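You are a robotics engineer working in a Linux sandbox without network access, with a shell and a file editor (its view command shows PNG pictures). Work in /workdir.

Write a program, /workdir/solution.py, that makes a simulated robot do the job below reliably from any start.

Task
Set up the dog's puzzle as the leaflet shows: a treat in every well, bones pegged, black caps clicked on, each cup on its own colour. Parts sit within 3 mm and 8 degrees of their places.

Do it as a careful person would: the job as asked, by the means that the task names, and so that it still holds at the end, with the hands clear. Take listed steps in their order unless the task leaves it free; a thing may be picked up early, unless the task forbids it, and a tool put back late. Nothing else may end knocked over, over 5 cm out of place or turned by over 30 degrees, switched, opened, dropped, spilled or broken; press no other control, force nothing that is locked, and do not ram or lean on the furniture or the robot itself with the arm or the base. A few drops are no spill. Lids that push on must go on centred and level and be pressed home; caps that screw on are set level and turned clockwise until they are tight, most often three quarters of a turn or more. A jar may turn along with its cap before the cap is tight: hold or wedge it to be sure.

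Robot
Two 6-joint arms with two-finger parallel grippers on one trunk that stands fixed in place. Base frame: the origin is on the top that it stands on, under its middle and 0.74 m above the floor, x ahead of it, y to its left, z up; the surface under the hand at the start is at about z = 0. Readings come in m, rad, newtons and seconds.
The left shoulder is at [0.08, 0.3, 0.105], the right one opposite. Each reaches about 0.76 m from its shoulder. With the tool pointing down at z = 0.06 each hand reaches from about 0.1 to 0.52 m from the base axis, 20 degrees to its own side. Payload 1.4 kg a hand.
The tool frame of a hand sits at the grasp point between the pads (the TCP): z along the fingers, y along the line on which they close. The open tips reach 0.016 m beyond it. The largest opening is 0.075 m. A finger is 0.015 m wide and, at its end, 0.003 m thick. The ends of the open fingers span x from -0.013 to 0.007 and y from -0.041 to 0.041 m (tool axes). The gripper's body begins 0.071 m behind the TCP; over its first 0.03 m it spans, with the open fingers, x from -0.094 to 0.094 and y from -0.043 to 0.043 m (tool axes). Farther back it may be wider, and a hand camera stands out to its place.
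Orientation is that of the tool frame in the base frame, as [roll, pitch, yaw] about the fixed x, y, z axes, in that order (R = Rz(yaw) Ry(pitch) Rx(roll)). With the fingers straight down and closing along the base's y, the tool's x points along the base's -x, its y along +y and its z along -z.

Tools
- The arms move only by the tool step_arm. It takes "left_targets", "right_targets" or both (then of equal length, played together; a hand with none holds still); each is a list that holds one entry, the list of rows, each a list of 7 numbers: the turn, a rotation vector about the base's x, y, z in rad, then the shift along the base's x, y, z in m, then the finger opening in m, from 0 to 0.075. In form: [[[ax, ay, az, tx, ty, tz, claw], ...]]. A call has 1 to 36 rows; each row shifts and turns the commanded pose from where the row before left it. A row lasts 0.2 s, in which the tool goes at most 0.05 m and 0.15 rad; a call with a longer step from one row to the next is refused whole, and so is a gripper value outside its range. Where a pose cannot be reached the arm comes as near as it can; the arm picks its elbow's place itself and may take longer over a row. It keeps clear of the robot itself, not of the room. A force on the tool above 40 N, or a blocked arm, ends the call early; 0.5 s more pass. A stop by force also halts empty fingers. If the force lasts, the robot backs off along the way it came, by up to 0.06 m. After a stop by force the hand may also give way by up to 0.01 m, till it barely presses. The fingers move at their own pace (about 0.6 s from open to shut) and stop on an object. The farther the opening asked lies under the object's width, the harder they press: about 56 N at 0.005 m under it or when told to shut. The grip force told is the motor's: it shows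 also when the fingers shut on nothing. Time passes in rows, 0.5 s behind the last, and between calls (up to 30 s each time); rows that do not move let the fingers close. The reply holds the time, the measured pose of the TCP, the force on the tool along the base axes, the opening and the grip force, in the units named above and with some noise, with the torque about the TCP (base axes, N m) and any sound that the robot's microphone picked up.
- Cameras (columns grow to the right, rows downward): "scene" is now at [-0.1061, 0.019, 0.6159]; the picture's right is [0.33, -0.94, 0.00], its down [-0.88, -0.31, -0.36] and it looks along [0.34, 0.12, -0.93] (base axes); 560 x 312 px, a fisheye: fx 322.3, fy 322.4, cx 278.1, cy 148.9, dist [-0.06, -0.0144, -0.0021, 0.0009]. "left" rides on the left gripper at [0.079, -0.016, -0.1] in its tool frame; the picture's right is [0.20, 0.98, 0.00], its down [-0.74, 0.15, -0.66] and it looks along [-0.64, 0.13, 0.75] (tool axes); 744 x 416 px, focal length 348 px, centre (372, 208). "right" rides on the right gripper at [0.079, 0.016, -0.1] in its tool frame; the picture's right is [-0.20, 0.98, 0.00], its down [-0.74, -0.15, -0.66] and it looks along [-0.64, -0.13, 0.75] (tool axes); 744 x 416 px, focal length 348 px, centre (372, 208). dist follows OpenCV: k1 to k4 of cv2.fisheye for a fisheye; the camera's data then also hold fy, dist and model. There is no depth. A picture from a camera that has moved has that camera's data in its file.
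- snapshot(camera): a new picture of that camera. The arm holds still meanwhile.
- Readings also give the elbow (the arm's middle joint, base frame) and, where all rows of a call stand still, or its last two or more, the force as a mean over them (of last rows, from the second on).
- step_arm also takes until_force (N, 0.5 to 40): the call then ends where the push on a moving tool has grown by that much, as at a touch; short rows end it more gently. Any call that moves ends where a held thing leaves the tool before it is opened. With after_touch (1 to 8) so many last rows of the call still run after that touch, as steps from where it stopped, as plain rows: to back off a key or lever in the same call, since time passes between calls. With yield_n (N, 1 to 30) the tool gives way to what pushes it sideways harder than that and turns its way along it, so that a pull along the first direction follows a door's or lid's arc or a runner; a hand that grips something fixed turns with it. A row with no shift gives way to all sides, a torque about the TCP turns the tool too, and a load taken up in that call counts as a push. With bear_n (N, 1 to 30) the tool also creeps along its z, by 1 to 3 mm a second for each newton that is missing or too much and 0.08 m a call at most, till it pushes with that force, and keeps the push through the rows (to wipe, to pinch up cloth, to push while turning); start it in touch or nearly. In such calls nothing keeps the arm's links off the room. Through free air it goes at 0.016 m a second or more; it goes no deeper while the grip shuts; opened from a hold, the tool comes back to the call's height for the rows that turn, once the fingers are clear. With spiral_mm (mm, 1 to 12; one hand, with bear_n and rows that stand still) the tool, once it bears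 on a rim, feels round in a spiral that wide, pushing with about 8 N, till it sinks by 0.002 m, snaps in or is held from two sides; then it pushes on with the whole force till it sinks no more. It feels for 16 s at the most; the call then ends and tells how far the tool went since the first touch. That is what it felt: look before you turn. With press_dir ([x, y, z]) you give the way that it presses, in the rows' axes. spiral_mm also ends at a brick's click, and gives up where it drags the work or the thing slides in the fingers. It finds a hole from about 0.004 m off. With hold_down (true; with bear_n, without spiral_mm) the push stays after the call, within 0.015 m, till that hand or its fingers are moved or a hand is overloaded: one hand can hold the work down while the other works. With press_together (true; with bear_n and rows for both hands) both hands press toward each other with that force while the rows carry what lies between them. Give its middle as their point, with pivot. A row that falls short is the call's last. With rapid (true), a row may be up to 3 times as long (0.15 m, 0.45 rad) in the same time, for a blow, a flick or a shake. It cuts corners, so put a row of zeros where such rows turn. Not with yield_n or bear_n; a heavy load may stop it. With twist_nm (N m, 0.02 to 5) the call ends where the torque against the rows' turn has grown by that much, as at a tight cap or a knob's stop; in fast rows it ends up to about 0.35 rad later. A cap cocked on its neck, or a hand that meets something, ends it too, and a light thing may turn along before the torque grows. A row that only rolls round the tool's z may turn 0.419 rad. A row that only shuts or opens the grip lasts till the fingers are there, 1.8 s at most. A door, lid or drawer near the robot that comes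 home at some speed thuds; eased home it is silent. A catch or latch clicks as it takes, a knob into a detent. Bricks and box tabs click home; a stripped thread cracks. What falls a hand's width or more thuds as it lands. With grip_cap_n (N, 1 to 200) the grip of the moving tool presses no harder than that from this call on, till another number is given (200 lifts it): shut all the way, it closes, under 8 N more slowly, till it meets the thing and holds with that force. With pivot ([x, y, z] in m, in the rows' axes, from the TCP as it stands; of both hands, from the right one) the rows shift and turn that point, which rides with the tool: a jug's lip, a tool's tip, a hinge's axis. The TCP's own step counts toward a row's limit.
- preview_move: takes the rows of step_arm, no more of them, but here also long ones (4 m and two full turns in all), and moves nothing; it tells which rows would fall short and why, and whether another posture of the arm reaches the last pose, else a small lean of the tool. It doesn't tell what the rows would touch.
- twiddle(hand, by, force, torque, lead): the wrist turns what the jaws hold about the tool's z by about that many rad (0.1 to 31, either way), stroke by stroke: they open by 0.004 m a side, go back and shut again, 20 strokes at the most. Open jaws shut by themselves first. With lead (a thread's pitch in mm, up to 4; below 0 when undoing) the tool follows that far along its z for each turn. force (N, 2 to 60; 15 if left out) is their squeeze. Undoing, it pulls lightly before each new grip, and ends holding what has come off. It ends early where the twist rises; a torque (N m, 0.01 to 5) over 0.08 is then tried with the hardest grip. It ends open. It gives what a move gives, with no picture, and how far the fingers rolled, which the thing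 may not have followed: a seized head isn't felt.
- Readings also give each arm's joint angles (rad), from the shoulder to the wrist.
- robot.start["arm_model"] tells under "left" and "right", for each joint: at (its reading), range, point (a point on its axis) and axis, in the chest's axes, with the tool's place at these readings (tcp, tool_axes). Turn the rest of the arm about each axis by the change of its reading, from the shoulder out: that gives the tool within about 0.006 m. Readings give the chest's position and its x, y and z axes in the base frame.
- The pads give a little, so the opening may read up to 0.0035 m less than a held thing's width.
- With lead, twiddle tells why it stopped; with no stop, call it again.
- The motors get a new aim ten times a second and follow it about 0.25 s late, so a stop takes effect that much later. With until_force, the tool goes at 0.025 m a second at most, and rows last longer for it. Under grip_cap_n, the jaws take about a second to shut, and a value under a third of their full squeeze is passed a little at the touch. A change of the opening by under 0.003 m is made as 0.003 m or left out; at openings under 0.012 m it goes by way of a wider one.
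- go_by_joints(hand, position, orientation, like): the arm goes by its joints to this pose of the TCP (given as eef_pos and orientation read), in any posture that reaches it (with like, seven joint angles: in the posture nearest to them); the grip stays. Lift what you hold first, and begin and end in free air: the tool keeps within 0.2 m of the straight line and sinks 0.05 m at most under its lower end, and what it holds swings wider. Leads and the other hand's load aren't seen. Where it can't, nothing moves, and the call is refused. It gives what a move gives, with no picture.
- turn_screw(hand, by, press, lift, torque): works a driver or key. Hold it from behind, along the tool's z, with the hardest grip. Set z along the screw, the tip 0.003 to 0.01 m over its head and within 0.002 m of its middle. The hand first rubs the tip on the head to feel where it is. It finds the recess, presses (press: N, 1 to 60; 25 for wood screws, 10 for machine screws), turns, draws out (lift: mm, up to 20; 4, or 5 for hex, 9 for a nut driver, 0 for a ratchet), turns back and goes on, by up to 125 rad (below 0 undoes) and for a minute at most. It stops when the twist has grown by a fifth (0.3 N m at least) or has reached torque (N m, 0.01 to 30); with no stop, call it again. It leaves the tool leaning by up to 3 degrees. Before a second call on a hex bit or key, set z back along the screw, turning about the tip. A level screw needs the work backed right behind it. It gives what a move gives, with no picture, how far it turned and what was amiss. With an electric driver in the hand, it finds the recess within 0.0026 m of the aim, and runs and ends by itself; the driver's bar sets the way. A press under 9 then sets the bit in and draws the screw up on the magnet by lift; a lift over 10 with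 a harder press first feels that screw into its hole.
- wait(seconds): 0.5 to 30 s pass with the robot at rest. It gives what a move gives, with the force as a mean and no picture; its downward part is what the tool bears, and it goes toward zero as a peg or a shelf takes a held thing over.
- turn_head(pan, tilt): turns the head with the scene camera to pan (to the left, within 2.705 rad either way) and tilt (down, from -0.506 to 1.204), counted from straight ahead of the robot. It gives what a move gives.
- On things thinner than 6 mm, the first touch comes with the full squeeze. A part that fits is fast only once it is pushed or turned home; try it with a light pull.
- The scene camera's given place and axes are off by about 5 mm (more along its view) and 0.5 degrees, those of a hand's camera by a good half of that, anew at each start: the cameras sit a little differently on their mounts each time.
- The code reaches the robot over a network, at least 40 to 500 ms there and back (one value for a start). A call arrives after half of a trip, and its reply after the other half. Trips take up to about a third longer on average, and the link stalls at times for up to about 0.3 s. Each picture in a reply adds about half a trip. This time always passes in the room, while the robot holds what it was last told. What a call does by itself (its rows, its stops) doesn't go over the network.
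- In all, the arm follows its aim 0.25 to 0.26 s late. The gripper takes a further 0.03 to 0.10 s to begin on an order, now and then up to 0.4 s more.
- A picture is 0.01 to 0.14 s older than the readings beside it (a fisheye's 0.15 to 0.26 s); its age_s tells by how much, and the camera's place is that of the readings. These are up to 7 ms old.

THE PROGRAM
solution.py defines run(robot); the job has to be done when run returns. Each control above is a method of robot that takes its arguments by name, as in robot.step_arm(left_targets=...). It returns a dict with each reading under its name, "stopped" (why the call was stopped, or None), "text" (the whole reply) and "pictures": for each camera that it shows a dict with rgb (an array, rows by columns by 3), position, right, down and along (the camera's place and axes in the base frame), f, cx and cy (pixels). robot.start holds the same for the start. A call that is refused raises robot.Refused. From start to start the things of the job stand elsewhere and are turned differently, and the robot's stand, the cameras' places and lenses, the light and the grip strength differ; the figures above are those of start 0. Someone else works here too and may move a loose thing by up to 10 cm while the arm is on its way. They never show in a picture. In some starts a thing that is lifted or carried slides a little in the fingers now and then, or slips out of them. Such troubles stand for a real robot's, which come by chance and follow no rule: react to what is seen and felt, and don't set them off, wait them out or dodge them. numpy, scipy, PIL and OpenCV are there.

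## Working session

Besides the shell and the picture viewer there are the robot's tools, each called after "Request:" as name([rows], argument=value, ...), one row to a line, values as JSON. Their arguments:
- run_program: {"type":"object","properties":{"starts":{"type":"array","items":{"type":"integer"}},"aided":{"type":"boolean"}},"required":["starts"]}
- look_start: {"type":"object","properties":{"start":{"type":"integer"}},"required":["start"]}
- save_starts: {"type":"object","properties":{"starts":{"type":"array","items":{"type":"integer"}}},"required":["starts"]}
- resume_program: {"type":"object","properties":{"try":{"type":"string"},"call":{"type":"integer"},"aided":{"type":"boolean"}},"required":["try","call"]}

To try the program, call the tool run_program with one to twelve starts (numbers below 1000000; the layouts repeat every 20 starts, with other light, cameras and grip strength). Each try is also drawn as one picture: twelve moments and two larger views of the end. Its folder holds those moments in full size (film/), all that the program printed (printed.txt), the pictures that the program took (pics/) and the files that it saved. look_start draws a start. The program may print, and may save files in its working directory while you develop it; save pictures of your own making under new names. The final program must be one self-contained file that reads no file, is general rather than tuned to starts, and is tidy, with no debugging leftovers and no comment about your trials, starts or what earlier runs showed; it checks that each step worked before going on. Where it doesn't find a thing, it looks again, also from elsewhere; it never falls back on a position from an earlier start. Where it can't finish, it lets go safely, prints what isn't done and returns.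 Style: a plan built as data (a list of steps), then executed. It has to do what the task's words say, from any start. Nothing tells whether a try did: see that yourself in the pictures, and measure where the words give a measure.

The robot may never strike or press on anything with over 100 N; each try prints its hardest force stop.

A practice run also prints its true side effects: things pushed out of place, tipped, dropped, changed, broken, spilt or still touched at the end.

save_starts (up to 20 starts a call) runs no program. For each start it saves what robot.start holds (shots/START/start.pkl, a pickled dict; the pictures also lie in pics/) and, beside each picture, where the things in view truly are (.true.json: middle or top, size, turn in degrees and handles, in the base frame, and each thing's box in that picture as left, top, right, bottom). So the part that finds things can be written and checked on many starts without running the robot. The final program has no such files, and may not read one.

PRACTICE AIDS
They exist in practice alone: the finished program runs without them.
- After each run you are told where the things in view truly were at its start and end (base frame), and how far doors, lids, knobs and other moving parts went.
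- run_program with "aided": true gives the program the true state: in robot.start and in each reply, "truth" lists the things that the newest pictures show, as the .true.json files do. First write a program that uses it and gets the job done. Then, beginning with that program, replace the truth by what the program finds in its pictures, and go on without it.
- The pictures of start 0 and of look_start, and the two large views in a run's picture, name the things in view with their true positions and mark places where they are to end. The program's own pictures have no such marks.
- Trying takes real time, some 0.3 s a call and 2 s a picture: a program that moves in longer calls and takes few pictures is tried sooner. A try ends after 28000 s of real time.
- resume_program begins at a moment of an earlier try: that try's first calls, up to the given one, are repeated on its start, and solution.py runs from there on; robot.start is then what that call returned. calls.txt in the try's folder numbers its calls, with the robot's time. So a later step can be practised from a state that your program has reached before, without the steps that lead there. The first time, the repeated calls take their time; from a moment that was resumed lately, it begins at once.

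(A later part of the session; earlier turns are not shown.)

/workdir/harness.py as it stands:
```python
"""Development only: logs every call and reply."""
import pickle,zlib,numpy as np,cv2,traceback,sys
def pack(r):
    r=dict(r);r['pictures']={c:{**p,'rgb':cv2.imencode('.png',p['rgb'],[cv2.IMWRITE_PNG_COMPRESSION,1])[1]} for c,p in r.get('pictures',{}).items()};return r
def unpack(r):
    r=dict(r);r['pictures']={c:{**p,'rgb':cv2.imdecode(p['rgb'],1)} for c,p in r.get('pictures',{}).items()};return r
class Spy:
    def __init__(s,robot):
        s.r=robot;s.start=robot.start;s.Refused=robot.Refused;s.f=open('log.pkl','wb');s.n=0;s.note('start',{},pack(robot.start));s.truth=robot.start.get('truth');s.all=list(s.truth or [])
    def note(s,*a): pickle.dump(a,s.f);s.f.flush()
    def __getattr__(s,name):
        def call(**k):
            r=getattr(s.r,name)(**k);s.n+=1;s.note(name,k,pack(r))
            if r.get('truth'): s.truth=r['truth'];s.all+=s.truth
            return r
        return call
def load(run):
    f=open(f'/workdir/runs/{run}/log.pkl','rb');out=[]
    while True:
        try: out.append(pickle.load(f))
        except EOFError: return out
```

```bash
cd /workdir && cat src/d_survey.py src/e_room.py
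```

```text
# ------------------------------------------------------------------------------ looking around

CELL = 0.002
MAP_X, MAP_Y = np.arange(0.66, -0.07, -CELL), np.arange(0.8, -0.8, -CELL)
MAP = np.stack([*np.meshgrid(MAP_X, MAP_Y, indexing="ij"), np.zeros((len(MAP_X), len(MAP_Y)))], -1)
BALL = unit(np.array([p for p in product((-1, 0, 1), repeat=3) if any(p)], float))


def map_point(column, row, height=0.0):
    return np.array([MAP_X[0] - CELL * row, MAP_Y[0] - CELL * column, height])


def map_cell(point):
    """The row and the column of a point."""
    return tuple(np.clip(np.round(([MAP_X[0], MAP_Y[0]] - point[:2]) / CELL).astype(int), 0, np.array(MAP.shape[:2]) - 1))


def disc(cells):
    return cv2.getStructuringElement(cv2.MORPH_ELLIPSE, (cells, cells))


def smooth(image, metres):
    return cv2.GaussianBlur(image, (0, 0), metres / CELL)


def opened(mask, cells):
    return cv2.morphologyEx(np.uint8(mask), cv2.MORPH_OPEN, disc(cells)) > 0


def grown(mask, cells):
    return cv2.dilate(np.uint8(mask), disc(cells)) > 0


def blobs(mask):
    """The connected parts of a mask as arrays of (column, row), the largest first."""
    _, labels = cv2.connectedComponents(np.uint8(mask))
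    rows, columns = np.nonzero(labels)
    order = np.argsort(labels[rows, columns], kind="stable")
    cuts = np.flatnonzero(np.diff(labels[rows, columns][order])) + 1
    parts = np.split(np.stack([columns, rows], 1)[order], cuts)
    return sorted((part for part in parts if len(part)), key=len, reverse=True)


def from_above(view, height):
    """The picture laid out on a level plane, and which cells of that map the view shows."""
    pixels = view.project(MAP + Z * height)
    ahead = (MAP + Z * height - view.pose[0]) @ view.pose[1][:, 2] > 0.02
    return sample(view.rgb, pixels), view.shows(pixels, border=1) & ahead


def hide_arm(view, hand, q):
    pose, points, _ = links(hand, q)
    base, shoulder, elbow, wrist, palm, _ = points
    bend = elbow + 0.06 * unit(np.cross(np.cross(wrist - elbow, shoulder - elbow), -(wrist - elbow)))
    for a, b in [(base * [1, 1, 0], shoulder), (shoulder, elbow), (elbow, bend), (bend, wrist), (wrist, palm),
                 (palm, carry(pose, [-0.044, 0, -0.09]))]:
        for part in np.linspace(0, 0.75, 4):
            view.hide(np.vstack([a + (b - a) * t + 0.05 * BALL for t in (part, part + 0.25)]))
    view.hide(carry(pose, list(product((-0.1, 0.11), (-0.055, 0.055), (-0.13, -0.06)))))
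    view.hide(carry(pose, [*product((-0.06, 0.02), (-0.07, 0.07), [-0.06]), *product((-0.02, 0.02), (-0.055, 0.055), [0.03])]))


def level_pose(pose, height):
    return np.append(pose[0][:2], height), about_z(heading(pose[1][:, 0]))


def turned_in_view(view, pose, shift, roll=0.0):
    """The pose at which a thing shows shifted by some pixels, and rolled about the line of sight."""
    sight = pose[0] - view.pose[0]
    target = view.on_plane(view.project(pose[0]) + shift, pose[0][2]) - view.pose[0]
    rotation = swing(sight, target) @ turn(roll * unit(sight))
    return view.pose[0] + rotation @ sight, rotation @ pose[1]


def find_board(view):
    """The board's rough pose and the colours of its rings, or None."""
    rgb, seen = from_above(view, BOARD_TOP)
    blue = blobs(opened(seen & (likeness(to_hsv(rgb), "blue") > 0.5), 3))
    if not blue or len(blue[0]) * CELL**2 < 1.5 * BOARD_HALF.prod():
        return None
    corners = np.array([map_point(*c, BOARD_TOP) for c in cv2.boxPoints(cv2.minAreaRect(np.float32(blue[0])))])
    short = min(corners[1] - corners[0], corners[2] - corners[1], key=norm)
    annulus = np.vstack([r * level(np.arange(16) * np.pi / 8) for r in (0.017, 0.022)])
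    options = []
    for yaw in (heading(short), heading(-short)):
        pose = corners.mean(0), about_z(yaw)
        hsv = sample(view.hsv, view.project(carry(pose, np.array(RINGS)[:, None] + annulus)))
        match = np.array([likeness(hsv, colour).mean(1) for colour in CUP_COLOURS])
        order = max(permutations(range(4)), key=lambda p: match[p, range(4)].sum())
        options.append((match[order, range(4)].sum(), pose, [CUP_COLOURS[i] for i in order]))
    return max(options, key=lambda option: option[0])[1:]


def fit_board(view, outline, pose, information, span, rolls=(0.0,)):
    """Fits the board, which may show up to span pixels off."""
    options = []
    for roll in rolls:
        shifts, scores = search_shifts(view, outline, turned_in_view(view, pose, 0, roll), span, max(2.0, span / 24))
        options.append((scores.max(), turned_in_view(view, pose, shifts[scores.argmax()], roll)))
    start = max(options, key=lambda option: option[0])[1]
    reaches = (12, 8, 5, 3, 2, 2) if view.fisheye is None else (4, 3, 2, 2)
    return fit_outline([view], outline, start, information, reaches, prior=pose)


def filled(cells):
    """The mask of the hull of some map cells."""
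    return cv2.fillConvexPoly(np.zeros(MAP.shape[:2], np.uint8), cv2.convexHull(np.int32(cells)), 1) > 0


def within(box, points, margin=0.0):
    """Which points lie over a box (pose, half sizes)."""
    return (np.abs(carry(inverse(box[0]), points))[..., :2] < box[1][:2] + margin).all(-1)


def board_box(board):
    return shifted(board, -Z * BOARD_TOP / 2), np.append(BOARD_HALF, BOARD_TOP / 2)


class Table:
    """What stays on the table: the mat, the leaflet and other clutter, read from head camera views."""
    CLUTTER_HEIGHT, LEAFLET_LEAN = 0.1, 0.38

    def __init__(self, views, board):
        rgb, seen = from_above(views[0], MAT_TOP / 2)
        for view in views[1:]:
            other, also = from_above(view, MAT_TOP / 2)
            rgb, seen = np.where(seen[..., None], rgb, other), seen | also
        hsv = to_hsv(smooth(rgb, 0.002))
        wood, grey, white = (seen & (likeness(hsv, colour) > 0.5) for colour in ("wood", "mat", "white"))
        self.top = filled(np.vstack([b for b in blobs(opened(wood, 9)) if len(b) > 6000]))
        trunk = TRUNK.distances(MAP.reshape(-1, 3) + Z * 0.03, floor=-1)
        self.trunk = trunk.reshape(seen.shape) < 0.004
        self.mat = self.fit_mat(grown(opened(grey, 7), 5) & grown(opened(wood, 5), 5) & ~grown(self.trunk, 15), board)
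        logs = np.log(smooth(rgb, 0.002) + 12)
        grain = np.abs(logs - smooth(logs, 0.008))
        tint = np.abs((logs - smooth(logs, 0.008)) @ [1, -1, 0])
        odd = (np.abs((hsv[..., 0] - np.median(hsv[wood, 0]) + 180) % 360 - 180) > 7.5) | (hsv[..., 1] < 0.16)
        odd |= (grain[..., 1] > 0.13) | (smooth(tint, 0.003) > 0.035)
        odd &= self.top & seen & ~within(self.mat, MAP, 0.004) & ~grown(self.trunk, 15)
        free = views[0].seen_from(views[0].pose)
        for kind, pose, score in spot_large_parts(free, self.top, self.mat, CUPS.values(), False):
            if score > 0.6:
                free.hide(carry(pose, kind.shape.corners), margin=2)
        odd &= from_above(free, MAT_TOP / 2)[1] | ~from_above(views[0], MAT_TOP / 2)[1]
        self.boxes, self.columns, self.clutter = [self.mat], [], np.zeros_like(seen)
        for cells in blobs(opened(smooth(np.float32(odd), 0.007) > 0.5, 19)):
            if len(cells) * CELL**2 > 0.005:
                self.add_clutter(cells, white[cells[:, 1], cells[:, 0]].mean() > 0.5)

    @staticmethod
    def fit_mat(border, board):
        """The rectangle round the board whose sides pass through most of the border cells."""
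        local, options = carry(inverse(board), MAP[border]), []
        for yaw in np.arange(-0.3, 0.3, 0.004):
            sides, votes = [], 0
            for axis, sign in product((0, 1), (-1, 1)):
                counts, bounds = np.histogram(sign * local @ about_z(yaw)[:, axis], np.arange(BOARD_HALF[axis], 0.55, CELL))
                counts = np.convolve(counts, [1, 2, 2, 2, 1], "same")
                sides.append(sign * (bounds[counts.argmax()] + CELL / 2))
                votes += counts.max()
            options.append((votes, yaw, np.reshape(sides, (2, 2))))
        _, yaw, sides = max(options, key=lambda option: option[0])
        axes = board[1] @ about_z(yaw)
        return (board[0] * [1, 1, 0] + axes[:, :2] @ sides.mean(1), axes), np.append(np.ptp(sides, axis=1) / 2, MAT_TOP)

    def add_clutter(self, cells, is_white):
        mask = filled(cells)
        self.clutter |= mask
        local = carry(inverse(self.mat[0]), MAP[cells[:, 1], cells[:, 0]])
        near = np.percentile(local[:, 0], 1)
        foot = local[local[:, 0] < near + 0.04, 1]
        if is_white and near > 0.1 and np.ptp(foot) > 0.2:
            half = np.array([0.08, np.ptp(foot) / 2 + 0.005, 0.3])
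            axes = self.mat[0][1] @ about_y(self.LEAFLET_LEAN)
            middle = carry(self.mat[0], [near, (foot.min() + foot.max()) / 2, 0])
            self.boxes.append(((middle + axes @ (half * [1, 0, 0.9]), axes), half))
        else:
            depth = cv2.distanceTransform(np.uint8(mask), cv2.DIST_L2, 3)[::8, ::8] * CELL
            for point, inward in zip(MAP[::8, ::8][depth > 0.005], depth[depth > 0.005]):
                self.columns.append([*point[:2], 0.011, min(0.025 + 2.2 * inward, self.CLUTTER_HEIGHT), True])

    def heights(self, point, board, margin=0.0):
        """The heights of the surfaces that may lie under a point known to within the margin."""
        found = []
        for box, height in ((board_box(board), BOARD_TOP), (self.mat, MAT_TOP)):
            if within(box, point, margin):
                found.append(height)
            if within(box, point, -margin):
                return found
        return found + [0.0]


def standing_out(channel, size, radius, spare=1):
    """By how much each spot of a map exceeds its surroundings all round, but for some spare directions."""
    steps = np.round(level(np.arange(12) * np.pi / 6)[:, :2] * radius / CELL).astype(int)
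    around = np.array([np.roll(blurred, step, (0, 1)) for blurred in [smooth(channel, 0.003)] for step in steps])
    return np.maximum(smooth(channel, size) - np.sort(around, axis=0)[-1 - spare], 0)


def spot_small_parts(view, allowed):
    """Treats by their red core or pale body, caps as dark spots, pegs as orange ones: (kind, point, score)."""
    rgb, seen = from_above(view, 0.024)
    red, green, blue = np.log(np.moveaxis(rgb, -1, 0) + 12)
    middle, wide = to_hsv(smooth(rgb, 0.003)), to_hsv(smooth(rgb, 0.006))
    pale = np.minimum(green, green - 2 * (0.4 - red + blue))
    core = standing_out(red - green, 0.002, 0.01) * likeness(wide, "warm")
    body = standing_out(pale, 0.005, 0.023) * likeness(wide, "warm")
    orange = standing_out(red - (green + blue) / 2, 0.005, 0.022, 2) * likeness(middle, "orange")
    evidence = {TREAT: core / 0.2 + body / 0.5 - np.maximum(orange - 0.3, 0) * 8,
                CAP: standing_out(-np.maximum.reduce([red, green, blue]), 0.005, 0.025) * likeness(middle, "black") / 0.5,
                PEG: orange / 0.45}
    for kind, score in evidence.items():
        peaks = (score >= cv2.dilate(score, disc(15))) & (score > 0.12) & allowed & ~grown(~seen, 7)
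        for row, column in np.argwhere(peaks):
            yield kind, map_point(column, row, 0.024), np.tanh(score[row, column])


def attitudes(kind, fallen):
    """Ways in which a part may rest on a level surface."""
    if not kind.round:
        return [about_z(a) @ about_y(flip) for a in np.arange(24) * np.pi / 12 for flip in (0, np.pi)[:1 + fallen]]
    sides = [lying(kind, a) for a in np.arange(6 if kind.reversible else 12) * np.pi / 6]
    return [np.eye(3)] + (sides + [about_y(np.pi)][kind.reversible:] if fallen else [])


def seeds(cells, area):
    """The middle of a patch and, if it is larger than one part, points spread over it."""
    found = [cells.mean(0)]
    for _ in range(min(int(1.5 * len(cells) * CELL**2 / area), 8) if len(cells) * CELL**2 > area else 0):
        far = cells[norm(cells[:, None] - np.array(found)).min(1).argmax()]
        found.append(cells[norm(cells - far) * CELL < 0.8 * np.sqrt(area)].mean(0))
    return [map_point(*seed, MAT_TOP) for seed in found]


def spot_large_parts(view, allowed, mat, kinds, fallen):
    """Cups and bones, by their outline at patches of their colour: (kind, pose, score)."""
    rgb, seen = from_above(view, 0.024)
    hsv = to_hsv(rgb)
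    pale = min(1.4 * np.median(hsv[within(mat, MAP) & seen, 2]), 0.85)
    for kind in kinds:
        coloured = (likeness(hsv, kind.shape.colour) > 0.5) & (hsv[..., 2] > pale * (kind is BONE))
        for cells in blobs(opened(allowed & seen & coloured, 9))[:5]:
            for centre in seeds(cells, 0.007 if kind is BONE else 0.0035):
                span, options = norm(view.project(centre + 0.026 * X) - view.project(centre)), []
                for axes in attitudes(kind, fallen):
                    pose = resting(kind, centre, axes)
                    shifts, scores = search_shifts(view, kind.shape, pose, span, span / 8)
                    position = view.on_plane(view.project(pose[0]) + shifts[scores.argmax()], pose[0][2])
                    options.append((kind, (position, axes), scores.max()))
                for _, pose, _ in sorted(options, key=lambda option: -option[2])[:3]:
                    pose = fit_outline([view], kind.shape, pose, spread(0.01, 0.01, 0.001, 0.01, 0.01, 0.2), (4, 3, 2)).pose
                    options.append((kind, pose, search_shifts(view, kind.shape, pose, 0)[1][0]))
                yield max(options, key=lambda option: option[2])


def overlap(a, b):
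    """Whether two parts are too near each other to be both there."""
    return norm((a.pose[0] - b.pose[0])[:2]) < 0.4 * (a.kind.width + b.kind.width) + 0.024 * (a.kind is b.kind is BONE)


def spot_parts(view, table, board, seated):
    """Everything in a view that may be a loose part. Once parts are seated, others may have fallen anywhere."""
    allowed = ~grown(~table.top, 25) & ~table.trunk & grown(~table.clutter, 5)
    if not seated:
        allowed &= ~within(board_box(board), MAP, -0.004)
    found = [(kind, (point - Z * 0.004, np.eye(3)), score) for kind, point, score in spot_small_parts(view, allowed)]
    found += spot_large_parts(view, allowed & ~table.clutter, table.mat, [BONE, *CUPS.values()], bool(seated))
    fringe, parts = grown(table.clutter, 9), []
    for kind, pose, score in sorted(found, key=lambda spot: -spot[2]):
        pixel = view.project(pose[0])
        ground = max(table.heights(pose[0], board)[0], MAT_TOP * within(table.mat, pose[0], 0.015))
        part = Part(kind, (view.on_plane(pixel, resting(kind, Z * ground, pose[1])[0][2]), pose[1]), score)
        if fringe[map_cell(view.on_plane(pixel, MAT_TOP / 2))] and kind not in CUPS.values():
            part.score *= 0.4
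        is_ring = kind not in (TREAT, PEG) and norm(carry(board, RINGS) - view.on_plane(pixel, BOARD_TOP)).min() < RING_RADIUS
        if not is_ring and not any(overlap(part, other) for other in parts if other.kind is kind):
            parts.append(part)
    free = view.seen_from(view.pose)
    for part in seated:
        free.hide(carry(part.pose, part.kind.shape.corners), margin=1)
    parts = [part for part in parts if free.shows(view.project(part.pose[0]), border=1)]
    for kind in (*CUPS.values(), PEG, BONE, TREAT, CAP):
        missing = KIT[kind] - sum(part.kind is kind for part in seated)
        for part in sorted((part for part in parts if part.kind is kind), key=lambda part: -part.score):
            if not free.shows(view.project(part.pose[0]), border=1):
                part.score *= 0.3
            elif missing <= 0:
                part.score = 0.4 + (part.score - 0.4) * (0.1 if part.score > 0.4 else 1)
            elif part.score > 0.45:
                missing -= 1
                free.hide(carry(part.pose, kind.shape.corners), margin=1)
    return [part for part in parts if part.score > 0.15]


# --------------------------------------------------------------------------------- looking closely

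def refined(view, kind, pose, loose=0.0):
    """Fits a resting part; a loose one may lie higher or lower, and lean more."""
    lean = 0.03 + 0.3 * loose
    prior = spread(0.01, 0.01, 0.001 + 0.004 * loose, lean, lean, 0.2)
    fit = fit_outline([view], kind.shape, pose, prior, (5, 3, 2, 2))
    axes = axes_along(fit.pose[1][:, 2]) if kind.round else fit.pose[1]
    return Part(kind, (fit.pose[0], axes), fit.score * min(1, fit.count / 40))


def measure(view, guess, span, table, board):
    """The best fit of a part that lies within span of the guess, in any way in which it may rest."""
    kind, centre = guess.kind, guess.pose[0]
    heights = table.heights(centre, board, span + kind.width / 2)
    ways = [(axes, height, 0.0) for axes in attitudes(kind, True) for height in heights]
    if guess.tilt > 0.1:
        ways.append((guess.pose[1], carry(guess.pose, kind.shape.corners)[:, 2].min(), 0.5))
    if 0.0 in heights and MAT_TOP in heights and kind.round:
        local = carry(inverse(table.mat[0]), centre)[:2]
        side = (np.abs(local) - table.mat[1][:2]).argmax()
        outward = table.mat[0][1][:, side] * np.sign(local[side])
        ways += [(axes_along(Z + outward * slope), 0.0, 1.0) for slope in (0.3, 0.55)]
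    pixel, options = view.project(centre), []
    reach = span * view.focal[0] / norm(centre - view.pose[0])
    for axes, height, loose in ways:
        height = resting(kind, Z * height, axes)[0][2]
        shifts, scores = search_shifts(view, kind.shape, (view.on_plane(pixel, height), axes), reach, max(2.5, reach / 12))
        options.append((scores.max(), (view.on_plane(pixel + shifts[scores.argmax()], height), axes), loose))
    options.sort(key=lambda option: -option[0])
    parts = []
    for _, pose, loose in options[:8]:
        part = refined(view, kind, pose, loose)
        lowest = carry(part.pose, kind.shape.corners)[:, 2].min()
        afloat = min(abs(lowest - height) for height in table.heights(part.pose[0], board, 0.005 + 0.012 * loose))
        part.score -= 0.04 * loose + 0.15 * (afloat > 0.004)
        parts.append(part)
    log('   options', *['%.2f t%d z%d' % (p.score, np.degrees(p.tilt), p.pose[0][2] * 1000) for p in parts])  #D
    return max(parts, key=lambda part: part.score)


def measure_held(view, mount, part):
    """The fit of a held part in the tool's frame."""
    view = view.seen_from(mount)
    shifts, scores = search_shifts(view, part.kind.shape, part.pose, 24)
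    shift = shifts[(scores * (1 - norm(shifts) / 150)).argmax()]
    start = part.pose[0] + view.pose[1][:, :2] @ shift * norm(part.pose[0] - mount[0]) / view.focal[0]
    fit = fit_outline([view], part.kind.shape, (start, part.pose[1]), spread(0.002, 0.0005, 0.0015, 0.04, 0.1, 0.06),
                      (6, 4, 3, 2, 2), prior=part.pose)
    return Part(part.kind, fit.pose, fit.score)


# ------------------------------------------------------------------------------- keeping clear

def strewn(corners, spacing):
    """Points along a chain of corners."""
    corners = np.array(corners, float)
    return np.vstack([np.linspace(a, b, int(norm(b - a) / spacing) + 2) for a, b in zip(corners, corners[1:])])


FAR_TIP, FAR_KINK = BACK_TIP * [0, 1, 1] - X * 0.0079, BACK_KINK * [0, 1, 1] - X * 0.029
FINGER_POINTS = np.vstack([strewn(edge, 0.008) for edge in (
    [PAD_ROOT_NEAR, PAD_TIP_NEAR, PAD_TIP_FAR, PAD_ROOT_FAR],
    [BACK_HEEL, BACK_ROOT, BACK_KINK, BACK_TIP, FAR_TIP, FAR_KINK, BACK_ROOT - X * 0.058, BACK_HEEL - X * 0.065],
    [(BACK_TIP + FAR_TIP) / 2, (BACK_KINK + FAR_KINK) / 2, BACK_ROOT - X * 0.03])])
BODY_POINTS = np.array([*product(np.linspace(-0.094, 0.01, 6), np.linspace(-0.06, 0.06, 6), [-0.071]),
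                        *product((-0.096, -0.044, 0.012), (-0.06, 0.0, 0.06), [-0.1]),
                        *product((0.062, 0.096), (-0.032, 0.0, 0.032), (-0.087, -0.122)),
                        *product((-0.09, 0.03), (-0.04, 0.04), (-0.16, -0.2))])


def hand_points(gap):
    return np.vstack([on_finger(FINGER_POINTS, 1, gap), on_finger(FINGER_POINTS, -1, gap), BODY_POINTS])


def to_segment(points, a, b):
    along = np.clip((points - a) @ (b - a) / ((b - a) @ (b - a)), 0, 1)
    return norm(points - a - along[..., None] * (b - a))


def outside(*excesses):
    """Distance to a solid from how far a point lies beyond each of its bounds; below 0 inside."""
    return np.sqrt(sum(np.maximum(e, 0) ** 2 for e in excesses)) + np.minimum(np.maximum.reduce(excesses), 0)


@dataclass
class Room:
    """What stands in the way: columns (as of a part), boxes (pose, half sizes) and rods (a, b, radius)."""
    columns: np.ndarray
    boxes: list
    rods: list

    def distances(self, points, floor=0.0):
        nearest = points[:, 2] - floor
        for pose, half in self.boxes:
            nearest = np.minimum(nearest, outside(*(np.abs(carry(inverse(pose), points)) - half).T))
        for a, b, radius in self.rods:
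            nearest = np.minimum(nearest, to_segment(points, a, b) - radius)
        reach = 0.04 + self.columns[:, 2:3]
        near = self.columns[((self.columns[:, :2] + reach > points[:, :2].min(0))
                             & (self.columns[:, :2] - reach < points[:, :2].max(0))).all(1)]
        low = points[:, 2] < near[:, 3].max(initial=-1) + 0.04
        if low.any():
            x, y, z = points[low].T[:, :, None]
            gaps = outside(np.hypot(x - near[:, 0], y - near[:, 1]) - near[:, 2], z - near[:, 3])
            gaps = np.where(near[:, 4], gaps, np.maximum(gaps, 0.002))
            nearest[low] = np.minimum(nearest[low], gaps.min(1))
        return nearest


TRUNK = Room(np.zeros((0, 5)), [((arm_base(hand) * [1, 1, 0], np.eye(3)), np.array([0.033, 0.105, 0.053])) for hand in SIDE],
             [(np.zeros(3), Z * 0.01, 0.055), (Z * 0.05, np.array([-0.128, 0.0, 0.5]), 0.035)]
             + [(arm_base(hand) * [1, 1, 0], arm_base(hand), 0.04) for hand in SIDE])


def room_to_spare(room, arm, q, points):
    """The distances from points of the tool to the room, and to the robot as its own readings place it."""
    read_pose, joints, _ = links(arm.hand, q)
    own = carry(read_pose, points)
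    return np.minimum.reduce([room.distances(carry(arm.calibration.tool(q, 0.0), points)), TRUNK.distances(own, floor=-1),
                              to_segment(own, joints[1], joints[2]) - 0.047])
```

```bash
cd /workdir && cat src/f_moves.py; cat dev.py solution.py
```

```text
# --------------------------------------------------------------------------- grasps and routes

FINGER_PLAY = 0.012
RISE = 0.04


class Grasps:
    """The ways to grip a kind: tool poses in the part's frame, by grasp and by spin round its axis."""
    SOFT_MARGINS = np.array([0.3, 0.3, 0.5, 0.25, 0.3, 0.35])

    def __init__(self, kind):
        options = []
        for pitch in np.radians(range(-140, 141, 10) if kind.round else range(-20, 41, 10)):
            axes = tool_axes(0, pitch)
            drop = max(axes[2] @ (PAD - corner) for corner in (PAD_TIP_NEAR, PAD_TIP_FAR))
            height = kind.floor + drop if abs(pitch) < 1.7 else kind.waist
            options.append((Z * height - axes @ PAD, axes, kind.width, 0.4 * min(abs(pitch - 0.15), 1.0) ** 2))
        for side in (1, -1) if kind in (TREAT, CAP) else ():
            axes = about_x(side * np.pi / 2)
            options.append((-axes @ PAD, axes, 2 * kind.half, 0.2))
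        points, axes, widths, costs = map(np.array, zip(*options))
        spins = np.array([about_z(a) for a in np.arange(24) * np.pi / 12])
        self.points, self.axes = np.einsum("sij,gj->gsi", spins, points), spins @ axes[:, None]
        self.widths, self.costs = widths, costs
        if not kind.round:
            self.points, self.axes = self.points.reshape(-1, 1, 3), self.axes.reshape(-1, 1, 3, 3)
            self.widths, self.costs = widths.repeat(24), costs.repeat(24)

    def strains(self, arm, pose, rise):
        """How awkward each grasp and spin is for the arm, at the part and above it; inf if out of reach."""
        points, axes = carry(pose, self.points), pose[1] @ self.axes
        lean = np.arccos(np.clip(-axes[..., 2, 2], -1, 1))
        cost = np.where(lean < 1.1, 0.5 * lean**2 + 6 * axes[..., 2, 1] ** 2, np.inf)
        values = arm.calibration.values
        for up in (0, rise):
            q = solve_joints(arm.hand, (points + Z * up - values[Calibration.STAND], axes)) - values[Calibration.ZERO]
            margins = joint_margins(q)
            cost += np.where(margins.min(-1) > 0.09, (np.maximum(1 - margins / self.SOFT_MARGINS, 0) ** 2).sum(-1), np.inf)
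            cost += 0.04 * np.nan_to_num(q[..., 5]) ** 2
        if norm(arm.pose[0] - pose[0]) < 0.08 and arm.held is None:
            cost -= 0.4 * (np.einsum("...ij,ij", axes, arm.pose[1]) > 1 + 2 * np.cos(0.3))
        return cost


GRASPS = {kind: Grasps(kind) for kind in KIT}


def backed_off(tool, distance):
    """The tool pose moved away from a part, halfway between straight up and back along the fingers."""
    return shifted(tool, unit(Z - tool[1][:, 2]) * distance)


def crowding(arm, room, tool, gap, rise):
    """How tight the room is for the open hand at a pose and on its way there; inf if too tight."""
    points, cost = hand_points(gap), 0.0
    is_finger = points[:, 2] > -0.03
    for pose in (tool, shifted(tool, Z * 0.005), backed_off(tool, RISE / 2), backed_off(tool, RISE), shifted(tool, Z * rise)):
        q = arm.joints(pose)
        if q is None:
            return np.inf
        spare = room_to_spare(room, arm, q, points)
        fingers, body = spare[is_finger].min(), spare[~is_finger].min()
        if fingers < 0.0015 or body < 0.0018 or body < 0.007 and body != 0.002:
            return np.inf
        cost = max(cost, 4 * max(1 - fingers / 0.008, 0) ** 2 * (pose is not tool) + 2.5 * max(1 - body / 0.022, 0) ** 2)
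    return cost


class Station:
    """A pose at which a part is to be taken or left, and how well each grasp does there."""

    def __init__(self, kind, pose, room, rise=RISE):
        self.grasps, self.pose, self.room, self.rise = GRASPS[kind], pose, room, rise
        self.known = {}

    def strains(self, arm):
        if arm not in self.known:
            self.known[arm] = self.grasps.strains(arm, self.pose, self.rise)
        return self.known[arm]

    def hold(self, arm, grasp):
        """The cost and the tool pose of the best spin."""
        if (arm, grasp) not in self.known:
            best, strains = (np.inf, None), self.strains(arm)[grasp]
            for spin in np.argsort(strains):
                if strains[spin] >= best[0]:
                    break
                tool = chain(self.pose, (self.grasps.points[grasp, spin], self.grasps.axes[grasp, spin]))
                cost = strains[spin] + crowding(arm, self.room, tool, self.grasps.widths[grasp] + FINGER_PLAY, self.rise)
                best = min(best, (cost, tool), key=lambda option: option[0])
            self.known[arm, grasp] = best
        return self.known[arm, grasp]


@dataclass
class Move:
    """Taking a part at one station and leaving it at another."""
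    cost: float = np.inf
    arm: Arm = None
    grasp: int = 0
    source: Station = None
    goal: Station = None

    @property
    def take(self):
        return self.source.hold(self.arm, self.grasp)[1]

    @property
    def leave(self):
        return self.goal.hold(self.arm, self.grasp)[1]

    @property
    def width(self):
        return self.source.grasps.widths[self.grasp]


def cheapest(moves):
    return min(moves, key=lambda move: move.cost, default=Move())


def least_strains(arm, source, goal):
    return source.strains(arm).min(1) + goal.strains(arm).min(1) + source.grasps.costs


def best_move(arms, source, goal):
    best = Move()
    for arm in arms:
        bounds = least_strains(arm, source, goal)
        for grasp in np.argsort(bounds):
            if bounds[grasp] >= best.cost:
                break
            cost = source.grasps.costs[grasp] + source.hold(arm, grasp)[0]
            if cost < best.cost:
                best = cheapest([best, Move(cost + goal.hold(arm, grasp)[0], arm, grasp, source, goal)])
    return best


def best_relay(arms, sources, stopovers, goal):
    """The first of the best two moves by way of a stopover, with the cost of both."""
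    def bound(a, b):
        return min(least_strains(arm, a, b).min() for arm in arms)

    options = sorted(((bound(source, stop) + bound(stop, goal) + toll, toll, source, stop)
                      for source in sources for stop, toll in stopovers), key=lambda option: option[0])
    best = Move()
    for least, toll, source, stop in options[:40]:
        if least >= best.cost - 0.3:
            break
        first = best_move(arms, source, stop)
        if first.cost < best.cost:
            first.cost += best_move(arms, stop, goal).cost + toll
            best = cheapest([best, first])
    return best


def tucked(arm, bearing, radius=0.27, height=0.2, lean=0.33):
    """The joints with the hand drawn in and up; the bearing counts outward from straight ahead."""
    yaw = bearing * SIDE[arm.hand]
    return arm.joints((arm_base(arm.hand) * [1, 1, 0] + level(yaw) * radius + Z * height, tool_axes(yaw, lean)))


def ways_out(arm, q):
    """Chains of stops that lead up and away from a posture."""
    position, axes = arm.calibration.tool(q, 0.0)
    across = level(heading(position - arm_base(arm.hand)) - np.pi / 2)
    raised = (arm.joints((position + Z * 0.05, turn(across * lean) @ axes), 0.05) for lean in np.arange(0, 0.7, 0.1))
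    raised = [stop for stop in raised if stop is not None][:1]
    tucks = [tucked(arm, -q[0]), tucked(arm, -q[0], 0.35, 0.23, 0.7)]
    return [[], raised] + [way + [tuck] for tuck in tucks if tuck is not None for way in ([], raised)]


def route(arm, goal, room, points):
    """The stops of a short way to the goal's joints that keeps the tool's points well clear."""
    def spare(q):
        return room_to_spare(room, arm, q, points).min()

    def leg(a, b):
        key = a.tobytes() + b.tobytes()
        if key not in legs:
            length = np.abs(a - b) @ [0.3, 0.3, 0.3, 0.2, 0.15, 0.08]
            spares = np.array([spare(q) for q in np.linspace(a, b, int(length / 0.02) + 3)[1:]])
            legs[key] = (length + 0.03 + 0.5 * (np.maximum(1 - spares / 0.03, 0) ** 2).sum()
                         + 100 * (spares.min() < least))
        return legs[key]

    def cost(stops):
        return sum(map(leg, [arm.q] + stops, stops))

    legs, least = {}, min(0.008, spare(arm.q) - 0.002, spare(goal) - 0.002)
    best = [goal]
    if cost(best) > 0.25:
        best = min((out + back[::-1] + [goal] for out in ways_out(arm, arm.q) for back in ways_out(arm, goal)), key=cost)
    if cost(best) > 100:
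        raise Trouble(f"the {arm.hand} arm has no free way")
    return best
"""Development only."""
import sys,os,pickle,time,json,traceback
import core
from core import *
from harness import Spy
np.set_printoptions(precision=1,suppress=True,linewidth=170)
KINDS={k.name:k for k in KIT}
def kind_of(t):
    n=t['name'].split();return CUPS.get(n[0]) if n[-1]=='cup' else dict(treat=TREAT,paddle=BONE,cap=CAP,peg=PEG).get(n[-1])
class P(pickle.Pickler):
    def persistent_id(s,o):
        if isinstance(o,Kind): return 'k'+o.name
        if isinstance(o,Shape): return 's'+[k for k in KIT if k.shape is o][0].name
        if isinstance(o,Spy): return 'robot'
        if callable(o) and getattr(o,'__name__','')=='outline': return 'outline'
class U(pickle.Unpickler):
    robot=None
    def persistent_load(s,i):
        return KINDS[i[1:]] if i[0]=='k' else KINDS[i[1:]].shape if i[0]=='s' else s.robot if i=='robot' else board_outline(['green','red','yellow','purple'])
def packed(v):
    v=copy(v);v.rgb=cv2.imencode('.png',np.uint8(v.rgb+.5),[cv2.IMWRITE_PNG_COMPRESSION,1])[1];v.hsv=None;v.hidden=cv2.imencode('.png',v.hidden)[1];return v
def unpacked(v):
    v=copy(v);v.rgb=np.float32(cv2.imdecode(v.rgb,1));v.hsv=to_hsv(v.rgb);v.hidden=cv2.imdecode(v.hidden,0);return v
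def kept(run):
    f=open(f'/workdir/runs/{run}/keep.pkl','rb');out=[]
    while True:
        try: out.append(U(f).load())
        except EOFError: return out
def state(run,n): return U(open(f'/workdir/runs/{run}/state_{n}.pkl','rb')).load()
def run(robot,resume=None,only=None,main=None):
    robot=Spy(robot);lf=open('log.txt','w');kf=open('keep.pkl','wb')
    def log(*a): print('[%d]'%robot.n,*a,file=lf,flush=True)
    def keep(tag,view,things,job):
        if tag=='step':
            log('==',view.name,'cpu %d'%time.process_time());P(open(f'state_{robot.n}.pkl','wb')).dump(job);return
        P(kf).dump((tag,robot.n,packed(view),[copy(t) for t in things],robot.truth,job.board));kf.flush()
        if tag in('inspect','held','after') and robot.truth:
            p=things[0];T=[t for t in robot.truth if kind_of(t) is p.kind]
            if T:
                c=carry(p.pose,-X*.01*(p.kind is BONE));t=min(T,key=lambda t:norm(c-t['centre']))
                log('    truth-found',(np.array(t['centre'])-c)*1000,'tilt',t['tilt'],*(['yaw %.1f'%np.degrees(wrap(np.radians(t['yaw']+90)-heading(p.pose[1][:,0])))] if p.kind is BONE else []))
    core.log=log;core.keep=keep;core.print=lambda *a:(print(*a),log('!!',*a))
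    if resume:
        u=U(open(f'/workdir/runs/{resume[0]}/state_{resume[1]}.pkl','rb'));u.robot=robot;job=u.load();robot.n=resume[1]
    else: job=Job(robot)
    if only:
        mp=core.make_plan
        if job.plan: only(job.plan)
        core.make_plan=lambda c:only(mp(c))
    try: (main or Job.run)(job)
    finally: log('end cpu %d'%time.process_time());print('calls',robot.n,'cpu',int(time.process_time()))
import sys;sys.path.insert(0,'/workdir')
import dev,core
from core import *
def only(plan):
    del plan[:8]
    return plan
def main(job):
    log=core.log;rob=job.robot
    rob.turn_head(pan=0.0, tilt=1.05);job.survey(True)
    for step in job.plan[:2]:
        part=job.choose_part(step);move=job.take(part,step);arm=move.arm
        job.travel(arm, shifted(move.leave, Z * move.goal.rise))
        view = job.look_at_held(arm);seat=job.seat(step, job.board_in(view))
        tool = job.tool_for(arm, seat)
        arm.settle(shifted(tool, Z * (step.entry + 0.003)), carry(arm.held.pose, -Z * step.kind.half))
        job.look_at_held(arm)
        def show(t):
            d=difference(arm.pose,tool);log(t,d[:3]*1000,np.degrees(d[3:]),'F',arm.force,'aim-q',(arm.aim-arm.q)*1000)
        show('start')
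        if step is job.plan[0]:
            for h in np.arange(step.entry-.002,-.004,-.005):
                arm.slide(shifted(tool,Z*h));show('%d'%(h*1000))
            job.look_at_held(arm)
            job.release(arm)
        else:
            for i in range(3):
                r=rob.step_arm(**{arm.hand+'_targets':[[[0.]*7]*12]},bear_n=4,press_dir=[0,0,-1]);arm.read(r);show('bear');log(r['text'][:400])
            job.look_at_held(arm)
            for rows in ([[0.]*6+[.036]]*3,[[0,0,0,0,0,.008,.036]]*5):
                r=rob.step_arm(**{arm.hand+'_targets':[rows]});arm.read(r);show('out')
            p=forward(arm.hand,arm.q)
            r=rob.go_by_joints(hand=arm.hand,position=list(map(float,p[0])),orientation=list(map(float,Rotation.from_matrix(p[1]).as_euler('xyz'))));arm.aim=arm.q;arm.read(r);show('gbj');log(r['text'][:400])
        core.keep('after',arm.look(),[Part(BONE,seat)],job);step.done=True
def run(robot): dev.run(robot,only=only,main=main)
```

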